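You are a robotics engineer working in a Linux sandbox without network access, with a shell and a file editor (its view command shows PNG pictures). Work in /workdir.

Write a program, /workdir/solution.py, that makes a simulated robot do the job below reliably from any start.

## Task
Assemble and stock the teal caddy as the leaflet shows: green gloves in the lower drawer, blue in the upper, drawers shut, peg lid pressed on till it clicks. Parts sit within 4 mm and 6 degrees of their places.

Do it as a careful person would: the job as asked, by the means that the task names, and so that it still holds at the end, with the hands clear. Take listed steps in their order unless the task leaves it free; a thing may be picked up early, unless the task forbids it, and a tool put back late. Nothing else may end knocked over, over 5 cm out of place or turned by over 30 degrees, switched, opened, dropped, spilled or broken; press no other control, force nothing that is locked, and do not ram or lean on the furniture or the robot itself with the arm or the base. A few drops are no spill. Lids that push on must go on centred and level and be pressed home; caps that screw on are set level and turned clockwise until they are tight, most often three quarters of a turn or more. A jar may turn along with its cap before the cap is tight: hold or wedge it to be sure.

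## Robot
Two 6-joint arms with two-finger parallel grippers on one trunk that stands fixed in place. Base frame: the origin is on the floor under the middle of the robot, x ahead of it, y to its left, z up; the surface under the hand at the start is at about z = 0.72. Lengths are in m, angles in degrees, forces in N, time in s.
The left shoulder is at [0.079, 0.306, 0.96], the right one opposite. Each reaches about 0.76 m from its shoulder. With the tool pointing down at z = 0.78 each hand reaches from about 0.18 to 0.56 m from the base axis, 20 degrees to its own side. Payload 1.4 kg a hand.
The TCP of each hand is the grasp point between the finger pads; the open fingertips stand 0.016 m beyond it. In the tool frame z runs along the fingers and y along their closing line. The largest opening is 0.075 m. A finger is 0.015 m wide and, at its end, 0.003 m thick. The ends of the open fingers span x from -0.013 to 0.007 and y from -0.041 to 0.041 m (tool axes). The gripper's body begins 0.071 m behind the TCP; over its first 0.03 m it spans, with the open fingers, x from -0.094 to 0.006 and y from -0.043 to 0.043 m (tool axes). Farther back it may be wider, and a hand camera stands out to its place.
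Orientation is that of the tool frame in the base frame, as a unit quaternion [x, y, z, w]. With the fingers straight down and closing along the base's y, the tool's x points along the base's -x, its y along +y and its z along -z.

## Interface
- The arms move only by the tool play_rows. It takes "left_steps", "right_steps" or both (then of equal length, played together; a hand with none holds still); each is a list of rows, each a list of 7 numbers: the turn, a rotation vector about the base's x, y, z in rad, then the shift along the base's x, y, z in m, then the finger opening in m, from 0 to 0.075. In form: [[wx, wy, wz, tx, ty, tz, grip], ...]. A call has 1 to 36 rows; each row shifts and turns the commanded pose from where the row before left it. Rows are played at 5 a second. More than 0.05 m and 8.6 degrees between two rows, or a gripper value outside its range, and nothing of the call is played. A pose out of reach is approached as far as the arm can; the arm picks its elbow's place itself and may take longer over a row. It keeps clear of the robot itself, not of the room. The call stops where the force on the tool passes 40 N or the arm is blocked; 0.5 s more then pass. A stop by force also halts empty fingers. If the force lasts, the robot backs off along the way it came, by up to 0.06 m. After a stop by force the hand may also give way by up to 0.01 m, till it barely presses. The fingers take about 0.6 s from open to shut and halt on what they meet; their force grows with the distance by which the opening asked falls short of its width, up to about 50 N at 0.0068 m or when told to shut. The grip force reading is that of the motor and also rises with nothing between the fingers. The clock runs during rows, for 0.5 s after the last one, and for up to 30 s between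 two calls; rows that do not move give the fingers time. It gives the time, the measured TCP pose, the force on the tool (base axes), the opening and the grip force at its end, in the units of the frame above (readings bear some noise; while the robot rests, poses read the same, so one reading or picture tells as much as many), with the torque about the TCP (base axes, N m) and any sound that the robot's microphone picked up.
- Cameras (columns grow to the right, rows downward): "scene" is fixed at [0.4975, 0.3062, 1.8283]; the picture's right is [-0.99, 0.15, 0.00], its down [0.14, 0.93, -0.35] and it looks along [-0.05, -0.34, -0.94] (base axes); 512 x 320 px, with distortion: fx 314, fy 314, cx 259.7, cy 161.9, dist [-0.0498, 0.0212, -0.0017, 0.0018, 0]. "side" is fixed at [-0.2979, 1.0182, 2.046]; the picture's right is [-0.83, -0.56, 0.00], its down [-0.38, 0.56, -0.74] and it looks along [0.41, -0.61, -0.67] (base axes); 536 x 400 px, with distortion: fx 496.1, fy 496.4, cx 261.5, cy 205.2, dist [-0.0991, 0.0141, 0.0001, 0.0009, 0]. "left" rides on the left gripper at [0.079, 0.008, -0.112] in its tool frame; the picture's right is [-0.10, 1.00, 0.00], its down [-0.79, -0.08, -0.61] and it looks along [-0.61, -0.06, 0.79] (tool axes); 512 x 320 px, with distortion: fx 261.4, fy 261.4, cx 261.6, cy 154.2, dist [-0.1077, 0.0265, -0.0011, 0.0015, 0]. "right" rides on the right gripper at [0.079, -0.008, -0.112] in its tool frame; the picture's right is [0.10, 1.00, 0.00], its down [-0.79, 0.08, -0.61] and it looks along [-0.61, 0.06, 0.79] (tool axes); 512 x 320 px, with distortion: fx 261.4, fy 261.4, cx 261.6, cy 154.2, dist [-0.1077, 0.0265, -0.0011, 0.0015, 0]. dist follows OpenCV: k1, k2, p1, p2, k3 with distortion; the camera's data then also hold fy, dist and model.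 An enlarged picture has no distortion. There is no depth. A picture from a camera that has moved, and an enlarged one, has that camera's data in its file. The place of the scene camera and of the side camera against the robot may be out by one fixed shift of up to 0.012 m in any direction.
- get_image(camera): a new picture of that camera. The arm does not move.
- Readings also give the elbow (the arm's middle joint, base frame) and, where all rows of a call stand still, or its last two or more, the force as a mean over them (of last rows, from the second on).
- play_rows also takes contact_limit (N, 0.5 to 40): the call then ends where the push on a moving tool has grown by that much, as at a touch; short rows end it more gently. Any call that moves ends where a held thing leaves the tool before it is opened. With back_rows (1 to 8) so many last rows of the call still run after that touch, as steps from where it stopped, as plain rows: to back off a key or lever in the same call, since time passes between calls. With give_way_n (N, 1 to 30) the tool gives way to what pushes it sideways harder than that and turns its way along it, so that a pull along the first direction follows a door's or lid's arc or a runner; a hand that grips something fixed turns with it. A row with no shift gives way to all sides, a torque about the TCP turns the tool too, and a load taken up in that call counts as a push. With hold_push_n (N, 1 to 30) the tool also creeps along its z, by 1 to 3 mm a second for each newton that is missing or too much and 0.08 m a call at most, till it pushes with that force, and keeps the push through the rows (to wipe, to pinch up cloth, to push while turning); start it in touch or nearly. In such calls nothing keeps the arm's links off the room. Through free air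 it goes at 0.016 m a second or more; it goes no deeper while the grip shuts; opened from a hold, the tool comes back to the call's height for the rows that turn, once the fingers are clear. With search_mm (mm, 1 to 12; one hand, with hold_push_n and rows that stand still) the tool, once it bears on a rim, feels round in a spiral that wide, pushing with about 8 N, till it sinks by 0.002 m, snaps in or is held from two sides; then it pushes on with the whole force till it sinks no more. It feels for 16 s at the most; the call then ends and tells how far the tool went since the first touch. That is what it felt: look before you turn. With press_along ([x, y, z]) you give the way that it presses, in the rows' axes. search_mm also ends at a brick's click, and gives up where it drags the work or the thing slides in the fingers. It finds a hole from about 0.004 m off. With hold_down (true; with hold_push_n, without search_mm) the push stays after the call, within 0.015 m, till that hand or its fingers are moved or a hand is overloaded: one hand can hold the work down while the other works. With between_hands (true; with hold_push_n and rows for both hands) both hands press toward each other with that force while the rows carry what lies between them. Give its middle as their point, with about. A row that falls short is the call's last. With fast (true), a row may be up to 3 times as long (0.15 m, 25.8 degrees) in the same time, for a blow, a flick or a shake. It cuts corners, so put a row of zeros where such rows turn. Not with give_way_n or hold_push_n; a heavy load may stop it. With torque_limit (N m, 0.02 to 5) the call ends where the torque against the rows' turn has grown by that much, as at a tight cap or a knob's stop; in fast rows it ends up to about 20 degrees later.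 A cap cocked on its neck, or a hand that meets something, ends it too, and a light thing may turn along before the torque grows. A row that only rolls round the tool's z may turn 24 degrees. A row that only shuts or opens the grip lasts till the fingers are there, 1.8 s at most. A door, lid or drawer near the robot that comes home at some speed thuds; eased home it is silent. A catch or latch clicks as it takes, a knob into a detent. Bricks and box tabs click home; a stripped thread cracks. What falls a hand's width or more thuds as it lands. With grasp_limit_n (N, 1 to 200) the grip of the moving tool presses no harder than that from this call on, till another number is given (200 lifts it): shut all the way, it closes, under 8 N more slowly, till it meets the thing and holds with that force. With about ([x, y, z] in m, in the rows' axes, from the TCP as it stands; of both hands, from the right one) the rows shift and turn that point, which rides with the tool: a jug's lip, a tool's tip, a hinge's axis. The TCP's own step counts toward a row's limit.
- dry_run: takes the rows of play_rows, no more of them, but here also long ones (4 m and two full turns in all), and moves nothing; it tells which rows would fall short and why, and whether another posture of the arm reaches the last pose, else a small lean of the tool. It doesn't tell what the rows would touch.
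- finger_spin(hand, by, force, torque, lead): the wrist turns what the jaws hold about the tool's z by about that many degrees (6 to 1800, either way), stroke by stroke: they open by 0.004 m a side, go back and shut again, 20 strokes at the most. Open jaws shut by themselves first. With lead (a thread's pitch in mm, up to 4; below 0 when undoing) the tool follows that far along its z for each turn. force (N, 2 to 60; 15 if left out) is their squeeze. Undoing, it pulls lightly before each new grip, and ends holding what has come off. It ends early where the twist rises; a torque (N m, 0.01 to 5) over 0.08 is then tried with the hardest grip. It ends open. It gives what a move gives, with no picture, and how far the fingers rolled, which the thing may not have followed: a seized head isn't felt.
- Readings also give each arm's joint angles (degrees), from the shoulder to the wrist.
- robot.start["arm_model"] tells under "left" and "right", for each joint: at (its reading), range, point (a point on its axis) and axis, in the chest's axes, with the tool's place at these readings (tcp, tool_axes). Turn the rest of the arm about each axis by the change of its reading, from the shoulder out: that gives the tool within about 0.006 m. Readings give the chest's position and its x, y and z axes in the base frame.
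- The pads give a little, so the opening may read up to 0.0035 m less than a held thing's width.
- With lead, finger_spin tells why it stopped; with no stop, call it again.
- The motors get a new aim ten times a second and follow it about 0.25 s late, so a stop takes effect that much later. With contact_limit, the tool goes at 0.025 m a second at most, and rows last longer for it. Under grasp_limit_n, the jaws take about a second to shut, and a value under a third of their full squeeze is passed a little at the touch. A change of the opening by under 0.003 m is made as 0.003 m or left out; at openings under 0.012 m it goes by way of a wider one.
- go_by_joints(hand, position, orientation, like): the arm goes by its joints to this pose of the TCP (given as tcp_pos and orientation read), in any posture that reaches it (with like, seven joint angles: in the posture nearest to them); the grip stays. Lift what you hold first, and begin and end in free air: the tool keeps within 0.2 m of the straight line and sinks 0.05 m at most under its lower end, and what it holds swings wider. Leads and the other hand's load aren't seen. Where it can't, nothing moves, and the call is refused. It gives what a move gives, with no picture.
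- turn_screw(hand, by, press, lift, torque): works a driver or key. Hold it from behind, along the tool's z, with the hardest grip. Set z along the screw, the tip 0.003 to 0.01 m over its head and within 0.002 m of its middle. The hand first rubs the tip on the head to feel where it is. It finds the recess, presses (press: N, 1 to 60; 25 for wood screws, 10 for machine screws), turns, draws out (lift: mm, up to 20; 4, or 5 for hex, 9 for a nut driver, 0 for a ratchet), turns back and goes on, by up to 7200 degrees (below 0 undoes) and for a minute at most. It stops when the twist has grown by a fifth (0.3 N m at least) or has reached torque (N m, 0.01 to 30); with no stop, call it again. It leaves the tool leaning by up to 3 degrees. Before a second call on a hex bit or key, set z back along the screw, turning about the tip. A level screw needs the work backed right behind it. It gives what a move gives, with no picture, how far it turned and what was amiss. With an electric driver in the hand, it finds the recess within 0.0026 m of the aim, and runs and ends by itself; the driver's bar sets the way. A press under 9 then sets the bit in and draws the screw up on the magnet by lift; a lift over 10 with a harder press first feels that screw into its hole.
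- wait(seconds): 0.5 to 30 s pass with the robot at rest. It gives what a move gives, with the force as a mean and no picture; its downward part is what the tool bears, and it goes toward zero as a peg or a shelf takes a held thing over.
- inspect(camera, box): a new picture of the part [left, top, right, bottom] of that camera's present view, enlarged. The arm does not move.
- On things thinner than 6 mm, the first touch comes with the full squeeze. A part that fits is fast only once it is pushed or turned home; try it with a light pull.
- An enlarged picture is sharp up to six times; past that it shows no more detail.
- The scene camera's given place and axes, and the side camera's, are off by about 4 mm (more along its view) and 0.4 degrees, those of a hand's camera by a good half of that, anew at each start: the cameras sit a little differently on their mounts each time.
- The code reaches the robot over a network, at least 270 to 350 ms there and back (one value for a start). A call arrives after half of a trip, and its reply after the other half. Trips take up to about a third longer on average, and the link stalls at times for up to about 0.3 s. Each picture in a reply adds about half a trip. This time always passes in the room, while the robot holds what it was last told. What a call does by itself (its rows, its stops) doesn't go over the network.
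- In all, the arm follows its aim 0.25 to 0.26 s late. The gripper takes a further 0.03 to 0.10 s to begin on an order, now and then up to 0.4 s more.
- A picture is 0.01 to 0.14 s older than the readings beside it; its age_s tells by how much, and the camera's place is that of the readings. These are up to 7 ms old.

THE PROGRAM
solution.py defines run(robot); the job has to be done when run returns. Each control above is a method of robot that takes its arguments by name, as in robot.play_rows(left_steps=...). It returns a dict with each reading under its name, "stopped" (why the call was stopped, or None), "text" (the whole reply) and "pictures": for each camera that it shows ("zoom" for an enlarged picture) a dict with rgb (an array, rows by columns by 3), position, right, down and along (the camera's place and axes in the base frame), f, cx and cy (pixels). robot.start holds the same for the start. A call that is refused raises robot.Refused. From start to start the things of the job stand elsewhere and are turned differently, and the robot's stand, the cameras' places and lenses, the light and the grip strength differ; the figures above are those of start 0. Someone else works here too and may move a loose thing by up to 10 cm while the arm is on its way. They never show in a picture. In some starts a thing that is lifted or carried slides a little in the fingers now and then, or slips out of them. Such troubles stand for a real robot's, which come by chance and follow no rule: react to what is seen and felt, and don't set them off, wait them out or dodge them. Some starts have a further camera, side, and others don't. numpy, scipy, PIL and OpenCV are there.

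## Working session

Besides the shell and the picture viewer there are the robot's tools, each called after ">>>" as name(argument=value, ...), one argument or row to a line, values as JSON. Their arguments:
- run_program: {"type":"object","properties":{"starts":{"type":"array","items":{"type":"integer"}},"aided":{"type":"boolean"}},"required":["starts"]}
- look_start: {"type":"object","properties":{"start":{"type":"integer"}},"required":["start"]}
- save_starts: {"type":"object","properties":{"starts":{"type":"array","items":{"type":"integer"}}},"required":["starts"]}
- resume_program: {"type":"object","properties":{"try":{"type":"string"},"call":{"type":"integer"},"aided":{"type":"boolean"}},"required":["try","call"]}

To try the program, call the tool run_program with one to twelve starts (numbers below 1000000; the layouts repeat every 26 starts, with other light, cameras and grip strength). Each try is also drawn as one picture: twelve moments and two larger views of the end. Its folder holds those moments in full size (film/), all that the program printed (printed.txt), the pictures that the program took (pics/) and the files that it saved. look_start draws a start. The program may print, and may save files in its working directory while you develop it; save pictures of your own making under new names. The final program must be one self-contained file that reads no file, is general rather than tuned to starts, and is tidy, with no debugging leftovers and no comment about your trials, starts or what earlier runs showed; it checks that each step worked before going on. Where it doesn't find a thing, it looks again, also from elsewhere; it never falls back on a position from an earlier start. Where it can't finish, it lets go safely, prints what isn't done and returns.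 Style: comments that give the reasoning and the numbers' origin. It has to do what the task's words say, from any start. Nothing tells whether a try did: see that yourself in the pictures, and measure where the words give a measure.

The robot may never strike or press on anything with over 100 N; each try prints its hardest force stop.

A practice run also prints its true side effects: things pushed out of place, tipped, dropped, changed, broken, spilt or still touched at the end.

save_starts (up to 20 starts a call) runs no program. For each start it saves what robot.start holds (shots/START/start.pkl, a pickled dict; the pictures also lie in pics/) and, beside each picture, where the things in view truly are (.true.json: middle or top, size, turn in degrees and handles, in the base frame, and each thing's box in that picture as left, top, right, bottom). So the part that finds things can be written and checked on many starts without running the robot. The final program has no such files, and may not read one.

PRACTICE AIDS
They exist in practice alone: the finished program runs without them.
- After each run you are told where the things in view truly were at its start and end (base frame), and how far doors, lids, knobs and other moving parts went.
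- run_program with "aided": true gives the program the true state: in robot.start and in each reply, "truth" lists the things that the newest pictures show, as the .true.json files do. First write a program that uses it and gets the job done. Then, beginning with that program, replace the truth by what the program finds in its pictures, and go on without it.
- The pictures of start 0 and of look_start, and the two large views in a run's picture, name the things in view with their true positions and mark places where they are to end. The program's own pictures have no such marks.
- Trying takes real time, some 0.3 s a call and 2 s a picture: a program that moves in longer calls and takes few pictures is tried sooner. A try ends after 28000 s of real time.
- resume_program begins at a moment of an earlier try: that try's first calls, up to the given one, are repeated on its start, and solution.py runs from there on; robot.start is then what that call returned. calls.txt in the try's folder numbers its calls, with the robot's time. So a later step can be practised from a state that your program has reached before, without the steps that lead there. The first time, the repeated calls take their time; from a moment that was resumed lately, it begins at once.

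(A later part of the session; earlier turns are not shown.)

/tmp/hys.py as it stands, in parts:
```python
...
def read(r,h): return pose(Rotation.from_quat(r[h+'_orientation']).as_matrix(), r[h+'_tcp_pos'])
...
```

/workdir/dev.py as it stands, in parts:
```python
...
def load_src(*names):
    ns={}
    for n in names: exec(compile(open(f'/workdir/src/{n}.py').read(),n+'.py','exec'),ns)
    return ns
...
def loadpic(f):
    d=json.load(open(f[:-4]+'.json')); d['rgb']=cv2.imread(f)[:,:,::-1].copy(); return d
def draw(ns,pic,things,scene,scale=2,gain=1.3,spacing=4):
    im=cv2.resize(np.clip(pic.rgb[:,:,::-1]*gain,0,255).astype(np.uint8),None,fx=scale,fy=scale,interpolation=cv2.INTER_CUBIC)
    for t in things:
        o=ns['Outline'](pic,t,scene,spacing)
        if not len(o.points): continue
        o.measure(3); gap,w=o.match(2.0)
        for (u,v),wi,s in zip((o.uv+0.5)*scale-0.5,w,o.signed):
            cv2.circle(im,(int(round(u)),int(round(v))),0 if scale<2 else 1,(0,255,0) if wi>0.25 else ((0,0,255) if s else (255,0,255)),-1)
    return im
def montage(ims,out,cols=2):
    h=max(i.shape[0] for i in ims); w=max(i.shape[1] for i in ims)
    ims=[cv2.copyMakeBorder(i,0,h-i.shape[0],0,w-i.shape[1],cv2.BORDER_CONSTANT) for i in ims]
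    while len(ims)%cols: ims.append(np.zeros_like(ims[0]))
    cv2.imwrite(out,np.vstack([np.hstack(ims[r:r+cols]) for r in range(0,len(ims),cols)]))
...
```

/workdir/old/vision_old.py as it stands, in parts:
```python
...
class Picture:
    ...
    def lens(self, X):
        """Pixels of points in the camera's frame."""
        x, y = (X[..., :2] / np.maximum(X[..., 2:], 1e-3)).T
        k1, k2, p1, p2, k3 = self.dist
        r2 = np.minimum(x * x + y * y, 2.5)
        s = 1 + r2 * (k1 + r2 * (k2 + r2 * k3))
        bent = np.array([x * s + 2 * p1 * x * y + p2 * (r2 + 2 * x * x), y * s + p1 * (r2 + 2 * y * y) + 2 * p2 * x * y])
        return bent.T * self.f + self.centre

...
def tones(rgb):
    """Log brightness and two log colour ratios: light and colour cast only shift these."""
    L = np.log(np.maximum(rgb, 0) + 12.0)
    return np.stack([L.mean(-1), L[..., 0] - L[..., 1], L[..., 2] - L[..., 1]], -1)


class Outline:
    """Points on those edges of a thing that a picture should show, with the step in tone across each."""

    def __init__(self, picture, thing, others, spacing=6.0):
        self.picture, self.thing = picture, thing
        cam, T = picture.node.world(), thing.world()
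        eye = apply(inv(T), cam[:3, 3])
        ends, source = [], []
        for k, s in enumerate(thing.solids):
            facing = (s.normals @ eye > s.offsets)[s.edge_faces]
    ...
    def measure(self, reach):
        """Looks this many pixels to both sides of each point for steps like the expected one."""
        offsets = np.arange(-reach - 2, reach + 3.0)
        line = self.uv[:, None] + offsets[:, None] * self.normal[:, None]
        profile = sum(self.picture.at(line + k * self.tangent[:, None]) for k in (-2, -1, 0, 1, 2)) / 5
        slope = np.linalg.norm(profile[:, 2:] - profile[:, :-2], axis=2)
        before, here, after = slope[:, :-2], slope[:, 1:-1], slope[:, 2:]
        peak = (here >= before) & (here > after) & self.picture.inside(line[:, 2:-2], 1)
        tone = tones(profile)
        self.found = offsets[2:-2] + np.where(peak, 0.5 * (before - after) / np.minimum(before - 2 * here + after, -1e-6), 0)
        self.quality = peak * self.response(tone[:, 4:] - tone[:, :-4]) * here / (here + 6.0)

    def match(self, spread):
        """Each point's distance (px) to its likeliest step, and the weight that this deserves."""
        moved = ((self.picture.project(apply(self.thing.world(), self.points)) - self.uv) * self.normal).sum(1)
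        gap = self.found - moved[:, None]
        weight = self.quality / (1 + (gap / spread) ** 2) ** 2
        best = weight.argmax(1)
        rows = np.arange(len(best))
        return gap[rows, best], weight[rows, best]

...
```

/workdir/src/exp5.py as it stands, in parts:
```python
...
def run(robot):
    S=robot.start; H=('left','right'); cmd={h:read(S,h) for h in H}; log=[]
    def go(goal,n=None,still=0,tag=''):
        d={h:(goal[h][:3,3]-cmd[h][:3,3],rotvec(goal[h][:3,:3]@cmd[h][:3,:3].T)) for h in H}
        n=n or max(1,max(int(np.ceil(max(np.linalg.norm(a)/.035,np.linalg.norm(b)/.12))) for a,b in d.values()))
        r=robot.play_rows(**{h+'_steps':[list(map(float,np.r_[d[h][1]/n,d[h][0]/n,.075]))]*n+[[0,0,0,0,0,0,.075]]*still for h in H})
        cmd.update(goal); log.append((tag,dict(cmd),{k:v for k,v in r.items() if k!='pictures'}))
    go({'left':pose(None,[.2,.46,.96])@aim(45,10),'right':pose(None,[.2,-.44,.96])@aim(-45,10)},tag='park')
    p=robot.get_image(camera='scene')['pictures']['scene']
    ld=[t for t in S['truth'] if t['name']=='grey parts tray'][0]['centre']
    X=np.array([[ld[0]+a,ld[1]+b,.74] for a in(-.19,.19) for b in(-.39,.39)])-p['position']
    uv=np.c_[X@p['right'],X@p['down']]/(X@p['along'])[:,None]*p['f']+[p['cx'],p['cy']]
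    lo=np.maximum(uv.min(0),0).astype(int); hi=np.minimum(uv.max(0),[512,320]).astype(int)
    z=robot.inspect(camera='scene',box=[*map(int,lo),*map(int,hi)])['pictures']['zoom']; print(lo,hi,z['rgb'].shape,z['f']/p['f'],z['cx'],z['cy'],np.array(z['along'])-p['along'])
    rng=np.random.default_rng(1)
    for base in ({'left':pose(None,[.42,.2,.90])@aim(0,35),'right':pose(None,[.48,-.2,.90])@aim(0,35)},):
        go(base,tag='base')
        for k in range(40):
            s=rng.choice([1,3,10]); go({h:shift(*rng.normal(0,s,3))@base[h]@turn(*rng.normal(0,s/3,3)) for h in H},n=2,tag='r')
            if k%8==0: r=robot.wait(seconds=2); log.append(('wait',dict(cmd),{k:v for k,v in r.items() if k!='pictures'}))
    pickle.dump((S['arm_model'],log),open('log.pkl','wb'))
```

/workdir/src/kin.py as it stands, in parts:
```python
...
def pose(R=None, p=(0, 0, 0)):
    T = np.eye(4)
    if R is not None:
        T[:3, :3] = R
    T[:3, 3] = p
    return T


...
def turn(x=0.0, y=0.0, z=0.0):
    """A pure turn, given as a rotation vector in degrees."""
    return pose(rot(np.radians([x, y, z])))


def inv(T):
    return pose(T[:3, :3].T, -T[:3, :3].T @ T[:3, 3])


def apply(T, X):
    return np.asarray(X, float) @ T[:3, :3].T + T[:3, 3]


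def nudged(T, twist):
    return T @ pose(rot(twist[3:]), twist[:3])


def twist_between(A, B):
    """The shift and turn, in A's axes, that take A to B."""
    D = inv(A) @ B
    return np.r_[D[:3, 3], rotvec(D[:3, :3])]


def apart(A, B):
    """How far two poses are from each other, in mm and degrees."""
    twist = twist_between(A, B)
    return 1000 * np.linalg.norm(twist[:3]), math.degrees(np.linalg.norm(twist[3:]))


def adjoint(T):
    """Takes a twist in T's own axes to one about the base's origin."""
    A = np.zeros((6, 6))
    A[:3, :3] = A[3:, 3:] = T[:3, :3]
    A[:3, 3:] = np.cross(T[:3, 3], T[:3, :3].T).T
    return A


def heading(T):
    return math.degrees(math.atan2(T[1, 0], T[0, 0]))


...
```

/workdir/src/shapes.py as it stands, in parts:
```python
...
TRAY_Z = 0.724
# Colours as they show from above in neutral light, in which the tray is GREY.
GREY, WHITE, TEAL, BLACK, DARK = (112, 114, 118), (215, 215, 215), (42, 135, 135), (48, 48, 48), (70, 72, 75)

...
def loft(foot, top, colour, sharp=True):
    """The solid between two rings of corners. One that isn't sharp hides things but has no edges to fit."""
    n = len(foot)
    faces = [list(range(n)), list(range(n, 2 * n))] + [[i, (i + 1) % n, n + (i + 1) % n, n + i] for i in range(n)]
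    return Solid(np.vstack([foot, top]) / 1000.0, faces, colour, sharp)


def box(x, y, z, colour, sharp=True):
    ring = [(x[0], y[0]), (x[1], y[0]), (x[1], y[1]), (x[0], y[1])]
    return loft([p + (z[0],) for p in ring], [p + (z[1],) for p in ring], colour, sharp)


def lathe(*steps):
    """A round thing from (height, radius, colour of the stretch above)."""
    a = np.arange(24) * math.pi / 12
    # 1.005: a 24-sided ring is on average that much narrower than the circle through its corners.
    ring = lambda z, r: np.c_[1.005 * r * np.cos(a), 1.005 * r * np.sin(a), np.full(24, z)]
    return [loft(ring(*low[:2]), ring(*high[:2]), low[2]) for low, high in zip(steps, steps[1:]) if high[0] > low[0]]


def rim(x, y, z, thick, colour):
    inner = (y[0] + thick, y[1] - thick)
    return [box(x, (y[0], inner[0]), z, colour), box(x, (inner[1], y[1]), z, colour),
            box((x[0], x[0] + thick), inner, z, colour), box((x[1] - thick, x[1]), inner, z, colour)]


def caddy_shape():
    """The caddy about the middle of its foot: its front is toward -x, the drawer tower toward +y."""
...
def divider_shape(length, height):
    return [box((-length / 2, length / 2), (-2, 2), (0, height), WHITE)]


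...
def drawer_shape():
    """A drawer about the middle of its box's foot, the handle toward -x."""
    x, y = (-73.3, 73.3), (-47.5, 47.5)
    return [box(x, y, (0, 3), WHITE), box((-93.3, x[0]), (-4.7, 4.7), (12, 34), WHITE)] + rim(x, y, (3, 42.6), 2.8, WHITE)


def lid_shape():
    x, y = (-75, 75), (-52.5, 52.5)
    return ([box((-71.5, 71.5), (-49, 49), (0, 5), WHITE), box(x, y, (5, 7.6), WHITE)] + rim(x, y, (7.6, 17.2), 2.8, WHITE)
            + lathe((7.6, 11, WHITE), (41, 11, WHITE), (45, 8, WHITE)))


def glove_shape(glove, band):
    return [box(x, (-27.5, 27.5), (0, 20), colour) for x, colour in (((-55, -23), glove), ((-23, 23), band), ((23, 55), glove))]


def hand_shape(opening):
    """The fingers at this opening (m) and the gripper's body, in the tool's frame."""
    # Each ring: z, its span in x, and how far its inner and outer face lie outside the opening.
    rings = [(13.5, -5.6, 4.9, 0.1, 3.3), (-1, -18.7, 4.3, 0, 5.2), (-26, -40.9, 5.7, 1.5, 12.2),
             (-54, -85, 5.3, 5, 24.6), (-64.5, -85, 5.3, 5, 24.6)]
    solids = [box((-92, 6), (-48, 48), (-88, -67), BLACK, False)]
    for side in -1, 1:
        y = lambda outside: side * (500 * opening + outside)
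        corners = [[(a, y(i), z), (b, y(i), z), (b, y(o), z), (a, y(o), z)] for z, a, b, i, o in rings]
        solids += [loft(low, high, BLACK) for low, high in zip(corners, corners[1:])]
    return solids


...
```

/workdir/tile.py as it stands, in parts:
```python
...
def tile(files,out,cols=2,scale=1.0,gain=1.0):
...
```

View /workdir/v/a.png

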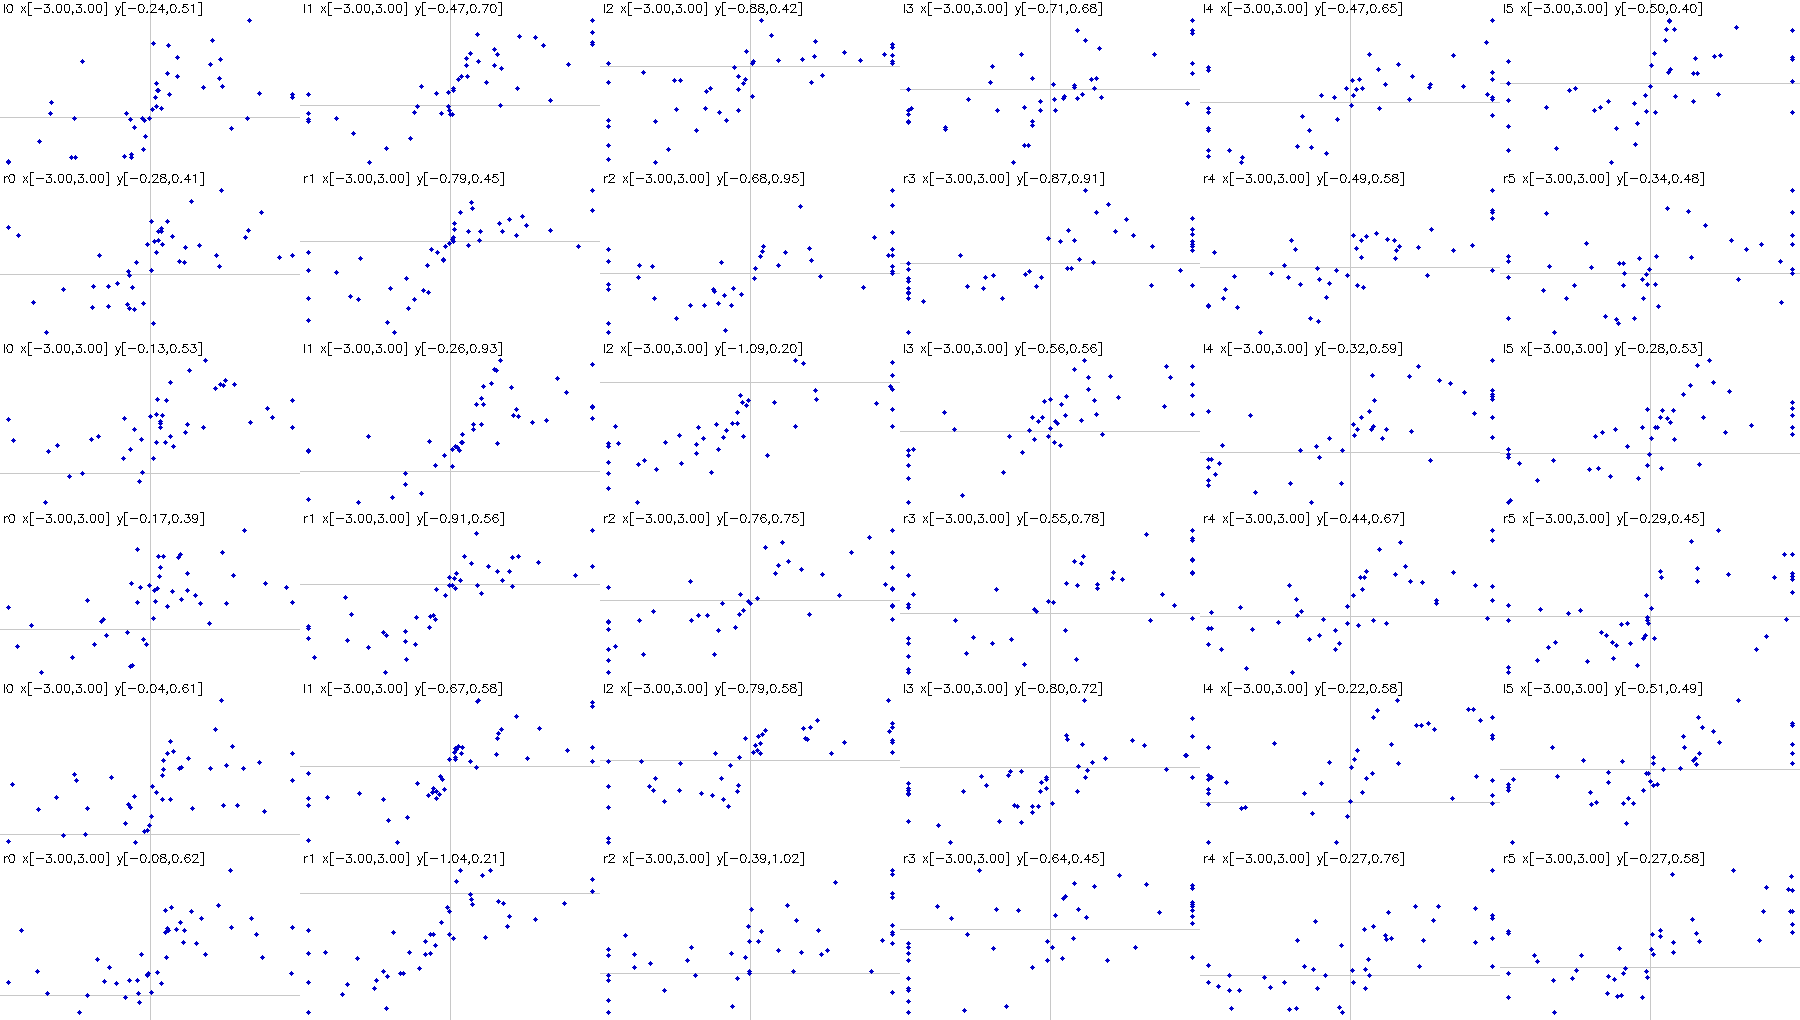

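```bash
cd /workdir; cat > src/vision.py <<'EOF'


# ---------------------------------------------------------------- pictures and the edges in them

def camera_pose(data):
    R = Rotation.from_matrix(np.array([data['right'], data['down'], data['along']], float).T).as_matrix()
    return pose(R, data['position'])


def tones(rgb):
    """Log brightness and two log colour ratios: light and colour cast only shift these."""
    L = np.log(np.maximum(rgb, 0) + 12.0)
    return np.stack([L.mean(-1), L[..., 0] - L[..., 1], L[..., 2] - L[..., 1]], -1)


def is_clear(step):
    """Whether a step in tone is large enough for its sign to hold in any light."""
    return np.abs(step).max(-1, initial=0) > 0.25


def likeness(change, step):
    """How well a measured change of tone fits an expected step, from 0 to 1."""
    hue = (step[..., 1:] ** 2).sum(-1)
    by_hue = (change[..., 1:] * step[..., 1:]).sum(-1) / np.maximum(0.35 * hue, 1e-6)
    by_light = np.where(is_clear(step), change[..., 0] * np.sign(step[..., 0]) / 0.12,
                        np.minimum(np.abs(change[..., 0]) / 0.2, 0.5))
    colourless = np.clip(1.5 - np.hypot(change[..., 1], change[..., 2]) / 0.3, 0.1, 1)
    return np.clip(np.where(hue > 0.09, by_hue, colourless * np.minimum(by_light, 1)), 0, 1)


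class Picture:
    """One picture with its lens; the camera's place is a node of the belief, so that it can be fitted."""

    def __init__(self, data, node):
        self.node = node
        self.rgb = cv2.GaussianBlur(np.asarray(data['rgb'], np.float32), (0, 0), 0.8)
        self.size = np.array(self.rgb.shape[1::-1])
        self.f = np.array([data['f'], data.get('fy', data['f'])])
        self.centre = np.array([data['cx'], data['cy']])
        self.dist = np.array(data.get('dist', np.zeros(5)), float)
        self.changes, self.maps = {}, {}

    def lens(self, X):
        """Pixels of points in the camera's frame."""
        x, y = (X[..., :2] / np.maximum(X[..., 2:], 1e-3)).T
        k1, k2, p1, p2, k3 = self.dist
        r2 = np.minimum(x * x + y * y, 2.5)
        s = 1 + r2 * (k1 + r2 * (k2 + r2 * k3))
        bent = [x * s + 2 * p1 * x * y + p2 * (r2 + 2 * x * x), y * s + p1 * (r2 + 2 * y * y) + 2 * p2 * x * y]
        return np.array(bent).T * self.f + self.centre

    def project(self, X):
        return self.lens(apply(inv(self.node.world()), X))

    def inside(self, uv, margin):
        return ((uv > margin) & (uv < self.size - 1 - margin)).all(-1)

    def at(self, uv):
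        return cv2.remap(self.rgb, np.asarray(uv, np.float32), None, cv2.INTER_LINEAR, borderMode=cv2.BORDER_REPLICATE)

    def edge_map(self, step, normal, slack):
        """For each pixel, how well an edge with about this step and direction fits within slack pixels of it."""
        way = int(round(math.atan2(normal[1], normal[0]) * 8 / math.pi)) % 16
        kind = np.r_[0, np.round(step[1:] * 3) / 3] if np.hypot(*step[1:]) > 0.3 else np.r_[np.sign(step[0]), 0, 0]
        if way >= 8:
            way, kind = way - 8, -kind
        if way not in self.changes:
            grid = np.dstack(np.meshgrid(*map(np.arange, self.size)))
            across = 1.5 * np.array([math.cos(way * math.pi / 8), math.sin(way * math.pi / 8)])
            self.changes[way] = tones(self.at(grid + across)) - tones(self.at(grid - across))
        key = (way, slack, *kind)
        if key not in self.maps:
            fits = (255 * likeness(0.6 * self.changes[way], kind.astype(np.float32))).astype(np.uint8)
            wide = cv2.dilate(fits, cv2.getStructuringElement(cv2.MORPH_ELLIPSE, (2 * slack + 1,) * 2))
            self.maps[key] = cv2.blur(wide, (3, 3))
        return self.maps[key]


def cast(eye, rays, things):
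    """What unit rays from the eye meet first: its distance, colour and normal, and the thing's index."""
    with np.errstate(divide='ignore', invalid='ignore'):
        depth = np.where(rays[:, 2] < 0, (TRAY_Z - 0.006 - eye[2]) / rays[:, 2], np.inf)
        colour = np.tile(np.array(TABLE, float), (len(rays), 1))
        normal = np.tile([0.0, 0.0, 1.0], (len(rays), 1))
        which = np.full(len(rays), -1)
        for k, thing in enumerate(things):
            T = thing.world()
            origin, D = apply(inv(T), eye), rays @ T[:3, :3]
            middles = np.array([s.middle for s in thing.solids]) - origin
            miss = (middles ** 2).sum(1)[:, None] - np.maximum(middles @ D.T, 0) ** 2
            for s, passing in zip(thing.solids, miss):
                near = np.flatnonzero(passing < s.radius ** 2)
                if not len(near):
                    continue
                slope = s.normals @ D[near].T
                t = (s.offsets - s.normals @ origin)[:, None] / slope
                enter = np.where(slope < 0, t, -np.inf)
                t0, t1 = enter.max(0), np.where(slope >= 0, t, np.inf).min(0)
                hit = (t0 < t1) & (t0 > 0) & (t0 < depth[near])
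                i = near[hit]
                depth[i], colour[i], which[i] = t0[hit], s.colour, k
                normal[i] = s.normals[enter[:, hit].argmax(0)] @ T[:3, :3].T
    return depth, colour, normal, which


class Outline:
    """Points on those edges of a thing that a picture should show, with the step in tone across each."""

    def __init__(self, picture, thing, scene, spacing=6.0):
        self.picture, self.thing = picture, thing
        camera, T = picture.node.world(), thing.world()
        eye = camera[:3, 3]
        ends = []
        for s in thing.solids:
            facing = (s.normals @ apply(inv(T), eye) > s.offsets)[s.edge_faces]
            ends.append(s.corners[s.edges[((facing[:, 0] != facing[:, 1]) | (facing.all(1) & s.crease)) & s.sharp]])
        ends = np.concatenate(ends)
        span = np.linalg.norm(picture.project(apply(T, ends[:, 0])) - picture.project(apply(T, ends[:, 1])), axis=1)
        # Edges shorter than the spacing get a point by turns.
        count = np.clip(np.floor(span / spacing + np.arange(len(span)) * 0.618 % 1), 0, 300).astype(int)
        edge = np.repeat(np.arange(len(ends)), count)
        share = (np.arange(len(edge)) - np.repeat(np.cumsum(count) - count, count) + 0.5) / count[edge]
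        along = ends[edge, 1] - ends[edge, 0]
        P = ends[edge, 0] + share[:, None] * along
        X = apply(T, P)
        uv = picture.project(X)
        keep = picture.inside(uv, 4) & ((X - eye) @ camera[:3, 2] > 0.02)
        P, X, uv, along, edge = P[keep], X[keep], uv[keep], along[keep] @ T[:3, :3].T, edge[keep]
        unit = lambda v: v / np.maximum(np.linalg.norm(v, axis=1), 1e-12)[:, None]
        tangent = unit(picture.project(X + 1e-4 * unit(along)) - uv)
        rays, distance = unit(X - eye), np.linalg.norm(X - eye, axis=1)
        side = unit(np.cross(rays, along)) * 1.2 / picture.f[0]
        met = cast(eye, np.vstack([rays, rays - side, rays + side]), [thing] + [t for t in scene if t is not thing])
        depth, colour, normal, which = (a.reshape((3, len(P)) + a.shape[1:]) for a in met)
        # Light comes from above: an upright face shows about 0.65 as bright as a level one.
        tone = tones(colour[1:] * (0.65 + 0.35 * normal[1:, :, 2:]))
        step = tone[1] - tone[0]
        folded = (normal[1] * normal[2]).sum(1) < 0.9
        jumps = np.abs(np.minimum(depth[1], 9) - np.minimum(depth[2], 9)) > 0.008
        unhidden = (depth[0] > distance - 0.0005) & (np.minimum(depth[1], depth[2]) > distance - 0.03)
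        keep = unhidden & (folded | jumps | (np.abs(step).max(1, initial=0) > 0.1)) & (which[1:] == 0).any(0)
        self.points, self.uv, self.step, self.tangent = P[keep], uv[keep], step[keep], tangent[keep]
        self.normal = self.tangent @ np.array([[0.0, 1.0], [-1.0, 0.0]])
        self.clear = is_clear(self.step)
        # All points of an edge share its error in the model, so together they count as one measurement of it.
        self.shared = np.bincount(edge[keep])[edge[keep]] * (thing.blur * picture.f[0] / distance[keep]) ** 2

    def measure(self, reach):
        """Looks this many pixels to both sides of each point for steps like the expected one."""
        offsets = np.arange(-reach - 2, reach + 3.0)
        line = self.uv[:, None] + offsets[:, None] * self.normal[:, None]
        profile = sum(self.picture.at(line + k * self.tangent[:, None]) for k in (-2, -1, 0, 1, 2)) / 5
        slope = np.linalg.norm(profile[:, 2:] - profile[:, :-2], axis=2)
        before, here, after = slope[:, :-2], slope[:, 1:-1], slope[:, 2:]
        peak = (here >= before) & (here > after) & self.picture.inside(line[:, 2:-2], 1)
        tone = tones(profile)
        self.found = offsets[2:-2] + peak * 0.5 * (before - after) / np.minimum(before - 2 * here + after, -1e-6)
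        self.quality = peak * likeness(tone[:, 4:] - tone[:, :-4], self.step[:, None]) * here / (here + 6.0)

    def match(self, spread):
        """Each point's distance (px) to its likeliest step, and the weight that this deserves."""
        moved = ((self.picture.project(apply(self.thing.world(), self.points)) - self.uv) * self.normal).sum(1)
        gap = self.found - moved[:, None]
        weight = self.quality / (1 + (gap / spread) ** 2) ** 2
        best = np.arange(len(gap)), weight.argmax(1)
        return gap[best], weight[best]

    def slopes(self):
        """How far each point moves across its edge (px) with a twist of the thing about the base's origin."""
        camera = self.picture.node.world()
        X = apply(self.thing.world(), self.points)
        C = apply(inv(camera), X)
        n = self.normal * self.picture.f
        g = (np.c_[n, -(n * C[:, :2]).sum(1) / C[:, 2]] / C[:, 2:]) @ camera[:3, :3].T
        return np.c_[g, np.cross(X, g)]

    def hits(self):
        """For each clear edge point, how surely it lies on a fitting step."""
        return np.minimum(self.match(2.0)[1][self.clear] / 0.4, 1)
EOF
cat > src/belief.py <<'EOF'


# ---------------------------------------------------------------- what is believed about places

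def spreads(mm, degrees):
    """Standard deviations of a twist, from those along and about the three axes."""
    return np.r_[np.broadcast_to(mm, 3) / 1000.0, np.radians(np.broadcast_to(degrees, 3))]


class Node:
    """A frame that hangs on a parent frame, or on the base. Its error is a twist in its own axes."""

    def __init__(self, local, parent=None, solids=(), blur=0.0005):
        self.local, self.parent, self.solids, self.blur = local, parent, list(solids), blur
        self.slot = None

    def world(self):
        return self.local if self.parent is None else self.parent.world() @ self.local

    def state(self):
        return self.local

    def restore(self, state):
        self.local = state

    def nudge(self, change):
        self.local = nudged(self.local, change)

    def slopes(self):
        return adjoint(self.world())


class Belief:
    """The nodes with the joint covariance of their errors: an iterated Kalman filter whose measurements are edges."""

    def __init__(self):
        self.nodes, self.P = [], np.zeros((0, 0))

    def add(self, node, spread):
        node.slot = slice(len(self.P), len(self.P) + len(spread))
        self.nodes.append(node)
        self.P = np.pad(self.P, (0, len(spread)))
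        self.loosen(node, spread)
        return node

    def loosen(self, node, spread):
        self.P[node.slot, node.slot] += np.diag(np.square(spread))

    def put(self, node, local, parent, spread):
        """Sets a node's place anew, whatever was believed of it before."""
        node.local, node.parent = local, parent
        self.P[node.slot], self.P[:, node.slot] = 0, 0
        self.loosen(node, spread)

    def slopes(self, node):
        """The twist of the node about the base's origin for each error in the belief."""
        A = np.zeros((6, len(self.P)))
        while node is not None:
            A[:, node.slot] = node.slopes()
            node = node.parent
        return A

    def rehang(self, node, parent):
        """Gives a node another parent and leaves it where it is."""
        T = node.world()
        F = np.eye(len(self.P))
        F[node.slot] = adjoint(inv(T)) @ (self.slopes(node) - self.slopes(parent))
        node.local, node.parent = (T if parent is None else inv(parent.world()) @ T), parent
        self.P = F @ self.P @ F.T

    def nudge(self, change):
        for node in self.nodes:
            node.nudge(change[node.slot])

    def insist(self, node, local, spread):
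        """Takes in the knowledge that the node hangs at local, within these spreads in its own axes."""
        gain = self.P[:, node.slot] @ np.linalg.inv(self.P[node.slot, node.slot] + np.diag(np.square(spread)))
        self.nudge(gain @ twist_between(node.local, local))
        self.P = self.P - gain @ self.P[node.slot]
        self.P = (self.P + self.P.T) / 2

    def save(self):
        return [node.state() for node in self.nodes], self.P.copy()

    def restore(self, saved):
        for node, state in zip(self.nodes, saved[0]):
            node.restore(state)
        self.P = saved[1].copy()

    def outlines(self, picture, things, scene):
        return [o for o in (Outline(picture, t, scene) for t in things) if len(o.points) >= 4]

    def relative(self, outline):
        return self.slopes(outline.thing) - self.slopes(outline.picture.node)

    def doubts(self, outline):
        """The belief's main errors for this outline, one spread each, and how many pixels each moves it."""
        root = np.linalg.cholesky(self.P)
        _, sizes, ways = np.linalg.svd(outline.slopes() @ self.relative(outline) @ root, full_matrices=False)
        # An edge shows only the part of a shift that runs across it: half of it, in the mean of squares.
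        return ways[:3] @ root.T, sizes[:3] * math.sqrt(2 / len(outline.points))

    def fit(self, picture, things, scene, reaches, start=None):
        """Moves the nodes till the things' edges lie on those in the picture; tells each thing's hits."""
        prior = np.linalg.inv(self.P)
        total = np.zeros(len(prior)) if start is None else start.copy()
        self.nudge(total)
        for reach in reaches:
            outlines = self.outlines(picture, things, scene)
            links = [self.relative(o) for o in outlines]
            for o in outlines:
                o.measure(reach)
            for spread in reach * np.array([0.8, 0.55, 0.4, 0.35]):
                H, b = prior.copy(), -prior @ total
                for o, A in zip(outlines, links):
                    gap, weight = o.match(spread)
                    J = o.slopes()
                    weighed = J.T * weight / (max(1.2, spread) ** 2 + o.shared)
                    H += A.T @ (weighed @ J) @ A
                    b += A.T @ (weighed @ gap)
                change = np.linalg.solve(H, b)
                self.nudge(change)
                total += change
        self.P = np.linalg.inv(H)
        self.P = (self.P + self.P.T) / 2
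        return {o.thing: o.hits() for o in outlines}


def support(hits):
    """The share of expected edge points that were found; a handful of points proves little."""
    return float(np.sum(hits) / (len(hits) + 4))


def candidates(picture, thing, scene, places, stances):
    """Tries a thing at all these places (4 mm apart) in all these stances; gives the likeliest poses, best first."""
    camera = inv(picture.node.world())
    places = places[picture.inside(picture.project(places), 0)]
    if not len(places):
        return []
    middle = places[np.linalg.norm(places - places.mean(0), axis=1).argmin()]
    slack = int(np.clip(round(0.002 * picture.f[0] / apply(camera, middle)[2]), 1, 6))
    found = []
    for stance in stances:
        model = Node(pose(None, middle) @ stance, None, thing.solids)
        o = Outline(picture, model, scene, 4.0)
        probes = np.random.default_rng(0).permutation(np.flatnonzero(o.clear))[:60]
        if len(probes) < 8:
            continue
        left, score = places, np.zeros(len(places))
        for k, i in enumerate(probes):
            uv = np.clip(picture.lens(apply(camera, left + apply(stance, o.points[i]))) + 0.5, 0, picture.size - 1)
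            score += picture.edge_map(o.step[i], o.normal[i], slack)[uv[:, 1].astype(int), uv[:, 0].astype(int)]
            if k in (7, 19):
                best = np.argsort(-score)[:max(len(score) // 6, 50)]
                left, score = left[best], score[best]
        found += [(score[i] / 255 / len(probes), pose(None, left[i]) @ stance) for i in np.argsort(-score)[:12]]
    chosen = []
    for score, T in sorted(found, key=lambda pair: -pair[0]):
        if score > 0.3 and all(apart(T, other)[0] > 10 or apart(T, other)[1] > 25 for other in chosen):
            chosen.append(T)
            if len(chosen) == 6:
                break
    return chosen
EOF
python3 - <<'EOF'
import re
s=open('/workdir/src/shapes.py').read()
s=s.replace("GREY, WHITE, TEAL, BLACK, DARK = (112, 114, 118), (215, 215, 215), (42, 135, 135), (48, 48, 48), (70, 72, 75)",
"GREY, TABLE, WHITE, TEAL = (112, 114, 118), (62, 62, 66), (205, 205, 205), (42, 135, 135)\nBLACK, DARK = (48, 48, 48), (70, 72, 75)")
s=s.replace('''def hand_shape(''','''def tray_shape():
    x, y = (-190, 190), (-390, 390)
    return [box(x, y, (-4, 0), GREY)] + rim(x, y, (0, 14), 3, GREY)


def tape_shape():
    """A ring of 24 wedges round a white core."""
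    def wedges(inner, outer, colour):
        for a in np.arange(24) * math.pi / 12:
            ring = [(r * math.cos(b), r * math.sin(b)) for r, b in
                    ((inner, a), (outer, a), (outer, a + math.pi / 12), (inner, a + math.pi / 12))]
            yield loft([p + (0,) for p in ring], [p + (25,) for p in ring], colour)
    return [*wedges(14.5, 24.5, (205, 160, 110)), *wedges(12.7, 14.5, WHITE)]


PINK, BROWN, YELLOW, PURPLE, CREAM = (200, 115, 155), (115, 60, 25), (215, 190, 35), (95, 50, 160), (190, 185, 165)
SHAPES = dict(
    tray=tray_shape(), caddy=caddy_shape(), drawer=drawer_shape(), lid=lid_shape(), tape=tape_shape(),
    long=divider_shape(151, 58), short=divider_shape(69, 46),
    green=glove_shape((155, 205, 165), (35, 125, 55)), blue=glove_shape((135, 170, 215), (20, 55, 160)),
    red=[box((-18, 18), (-28, 28), (0, 80), (190, 32, 30))],
    pink=lathe((0, 19, PINK), (80, 19, PINK), (92, 11, WHITE), (112, 11, WHITE)),
    brown=lathe((0, 14.5, CREAM), (45, 14.5, BROWN), (54, 14.5, BROWN), (63, 9, BLACK), (78, 9, BLACK)),
    yellow=lathe((0, 18.7, YELLOW), (66, 18.7, YELLOW), (66, 19.5, YELLOW), (80, 19.5, YELLOW)),
    purple=lathe((0, 17.5, PURPLE), (66, 17.5, WHITE), (74.9, 17.5, PURPLE), (75, 16, PURPLE)))


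def hand_shape(''')
open('/workdir/src/shapes.py','w').write(s)
EOF
cat > /tmp/find.py <<'EOF'
import sys; sys.path.insert(0,'/workdir')
from dev import *
ns=load_src('kin','shapes','vision','belief'); globals().update(ns)
def grid(T,x,y,step):
    g=np.array(np.meshgrid(np.arange(-x,x,step),np.arange(-y,y,step),[0])).reshape(3,-1).T/1000
    return apply(T,g)
ims=[]
for s in (0,3,10):
    B=Belief(); d=loadpic(f'runs/010_start{s}/pics/002_scene.png'); z=loadpic(f'runs/010_start{s}/pics/003_zoom.png')
    cam=B.add(Node(camera_pose(d)),spreads(8,.4)); p=Picture(d,cam); scene=[]
    for name,yaws in [('tray',range(-30,31,2)),('caddy',range(0,360,4)),('drawer',range(0,360,6)),('drawer',range(0,360,6)),('lid',range(0,180,6)),('long',range(0,180,4)),('green',range(0,180,8)),('blue',range(0,180,8)),('red',range(0,180,12)),('tape',[0]),('pink',[0]),('yellow',[0]),('purple',[0]),('brown',[0])]+[('short',range(0,180,8))]*3:
        t0=time.time()
        th=B.add(Node(np.eye(4),None,SHAPES[name]),spreads(1,1))
        places=grid(pose(None,[.55,0,TRAY_Z]),200,300,4) if name=='tray' else grid(scene[0].world(),185,385,4)
        for o in scene[1:]:
            V=np.vstack([s_.corners for s_ in o.solids]); L=apply(inv(o.world()),places); places=places[~((L>V.min(0)-.008)&(L<V.max(0)+.008))[:,:2].all(1)]
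        C=candidates(p,th,scene[:1],places,[turn(z=y) for y in yaws]); t1=time.time()
        sv=B.save(); res=[]
        for T in C:
            B.restore(sv); B.put(th,T,None,spreads([6,6,.2],[.1,.1,6])); h=B.fit(p,[th],scene,(5,3)); res.append((support(h.get(th,[])),len(h.get(th,[])),B.save(),th.local))
        if not res: print(name,'none'); continue
        b=max(res,key=lambda r:r[0]); B.restore(b[2]); scene.append(th)
        print(s,name,th.local[:2,3]*1000-(scene[0].local[:2,3]*1000+[90,-205]),round(heading(th.local),1),b[1],[round(r[0],2) for r in res],'%.1f %.1f'%(t1-t0,time.time()-t1))
        if name=='tray': p=Picture(z,cam)
    ims.append(draw(ns,p,scene,scene,2))
montage(ims,'v/a.png',2)
EOF
sed -i 's/o.signed/o.clear/' dev.py; python3 /tmp/find.py
```

```text
0 tray [-90. 205.] -0.6 151 [0.93, 0.63, 0.55, 0.58, 0.4, 0.41] 0.9 0.1
0 caddy [ -5.38 193.03] -0.4 233 [0.79, 0.48, 0.74, 0.33, 0.36, 0.45] 2.8 0.1
0 drawer [  4.75 403.24] -0.0 53 [0.92, 0.85, 0.51, 0.84, 0.31, 0.47] 1.2 0.0
0 drawer [  6.27 530.9 ] 0.5 41 [0.85, 0.46, 0.68, 0.46, 0.34, 0.54] 1.1 0.1
0 lid [   1.24 -100.47] -0.9 69 [0.91, 0.91, 0.65, 0.52, 0.24, 0.68] 0.6 0.1
0 long [-3.44 -0.82] 179.6 20 [0.67, 0.47, 0.67, 0.42, 0.44, 0.66] 0.6 0.0
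0 green [-186.5   533.84] -0.3 54 [0.62, 0.64, 0.31, 0.44, 0.44, 0.31] 0.8 0.0
0 blue [-188.07  439.23] -1.1 52 [0.88, 0.87, 0.62, 0.54, 0.19, 0.21] 0.7 0.0
0 red [-144.42  -43.25] 175.2 19 [0.82, 0.83, 0.44, 0.44, 0.36, 0.35] 0.4 0.1
0 tape [-213.67  361.01] 0.5 44 [0.88] 0.2 0.0
0 pink [-144.65 -122.49] 0.1 16 [0.76] 0.1 0.0
0 yellow [-228.26  -56.84] -0.2 15 [0.7] 0.1 0.0
0 purple [-228.5  -131.14] 0.0 22 [0.7] 0.2 0.0
0 brown [-227.51    8.36] -0.1 21 [0.29, 0.29, 0.7] 0.0 0.0
0 short [-164.89  100.43] 176.9 10 [0.69, 0.71, 0.69, 0.71, 0.69, 0.71] 0.2 0.1
0 short [-164.22   57.28] 177.2 10 [0.69, 0.71, 0.69, 0.71, 0.53, 0.67] 0.2 0.0
0 short [-167.37  141.05] 177.1 10 [0.69, 0.71, 0.69, 0.62, 0.53, 0.31] 0.1 0.1
3 tray [-90. 205.] 0.5 158 [0.97, 0.74, 0.91, 0.34, 0.31, 0.28] 0.6 0.0
3 caddy [ -4.36 192.54] 0.3 191 [0.63, 0.57, 0.2, 0.37, 0.13, 0.27] 2.6 0.1
3 drawer [  3.83 401.53] 0.2 52 [0.83, 0.81, 0.76, 0.78, 0.53, 0.44] 0.9 0.1
3 drawer [  2.65 529.02] 0.2 64 [0.81, 0.78, 0.52, 0.5, 0.33, 0.37] 1.3 0.1
3 lid [  7.2  -99.79] 0.5 84 [0.93, 0.93, 0.79, 0.23, 0.51, 0.59] 0.5 0.1
3 long [0.94 0.25] 179.9 27 [0.87, 0.83, 0.81, 0.78, 0.87, 0.76] 0.6 0.1
3 green [-191.88  533.07] 0.6 47 [0.92, 0.91, 0.58, 0.37, 0.48, 0.18] 0.8 0.0
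3 blue [-191.07  437.97] 0.2 48 [0.89, 0.86, 0.43, 0.63, 0.6, 0.3] 0.5 0.0
3 red [-136.85  -46.19] 172.5 20 [0.52, 0.16, 0.68, 0.05, 0.2, 0.24] 0.2 0.0
3 tape [-215.35  358.11] 0.2 54 [0.91] 0.1 0.0
3 pink [-136.09 -125.54] 0.0 29 [0.64, 0.47, 0.24, 0.28] 0.1 0.0
3 yellow [-221.4   -61.89] 0.1 17 [0.63, 0.49] 0.1 0.0
3 purple [-219.09 -129.73] -0.1 30 [0.69, 0.62] 0.1 0.0
3 brown [-222.16    2.73] -0.0 28 [0.72, 0.31] 0.0 0.0
3 short [-163.69   54.37] 0.1 12 [0.73, 0.75, 0.73, 0.73, 0.75, 0.73] 0.1 0.0
3 short [-164.12   95.88] 0.1 11 [0.73, 0.73, 0.73, 0.73, 0.67, 0.54] 0.2 0.0
3 short [-163.88  137.8 ] -0.0 11 [0.73, 0.73, 0.64, 0.67, 0.6, 0.57] 0.2 0.0
10 tray [-90. 205.] -0.1 271 [0.92, 0.92, 0.42, 0.43, 0.32, 0.34] 0.6 0.0
10 caddy [ -6.82 198.89] 0.1 210 [0.67, 0.22, 0.66, 0.3, 0.31, 0.25] 1.8 0.1
10 drawer [ -4.52 407.14] 0.1 53 [0.74, 0.8, 0.69, 0.75, 0.51, 0.56] 0.8 0.0
10 drawer [ -9.18 531.64] -179.9 61 [0.77, 0.78, 0.49, 0.5, 0.46, 0.7] 0.7 0.0
10 lid [  4.43 -95.78] -0.5 56 [0.74, 0.43, 0.73, 0.55, 0.55, 0.66] 0.4 0.0
10 long [-3.31  4.28] -0.0 21 [0.84, 0.65, 0.79, 0.84, 0.83, 0.6] 0.4 0.0
10 green [-191.28  536.91] 0.5 56 [0.87, 0.85, 0.48, 0.51, 0.36, 0.33] 0.6 0.0
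10 blue [-191.39  445.81] 179.5 53 [0.91, 0.91, 0.74, 0.3, 0.32, 0.56] 0.5 0.0
10 red [-142.29  -40.11] 0.1 24 [0.64, 0.59, 0.38, 0.38, 0.38, 0.51] 0.3 0.0
10 tape [-216.95  364.73] -0.2 49 [0.89] 0.1 0.0
10 pink [-143.43 -119.34] 0.1 23 [0.68, 0.52] 0.1 0.0
10 yellow [-227.98  -54.25] 0.0 19 [0.68] 0.1 0.0
10 purple [-227.19 -125.81] -0.0 31 [0.83, 0.49] 0.1 0.0
10 brown [-227.33    9.8 ] -0.0 25 [0.73, 0.3] 0.0 0.0
10 short [-168.3    60.56] 0.1 11 [0.73, 0.73, 0.71, 0.73, 0.73, 0.71] 0.1 0.0
10 short [-168.33  102.56] -0.1 11 [0.73, 0.71, 0.73, 0.67, 0.71, 0.6] 0.2 0.0
10 short [-167.9   144.37] -0.1 11 [0.71, 0.67, 0.62, 0.47, 0.57, 0.47] 0.1 0.0
```

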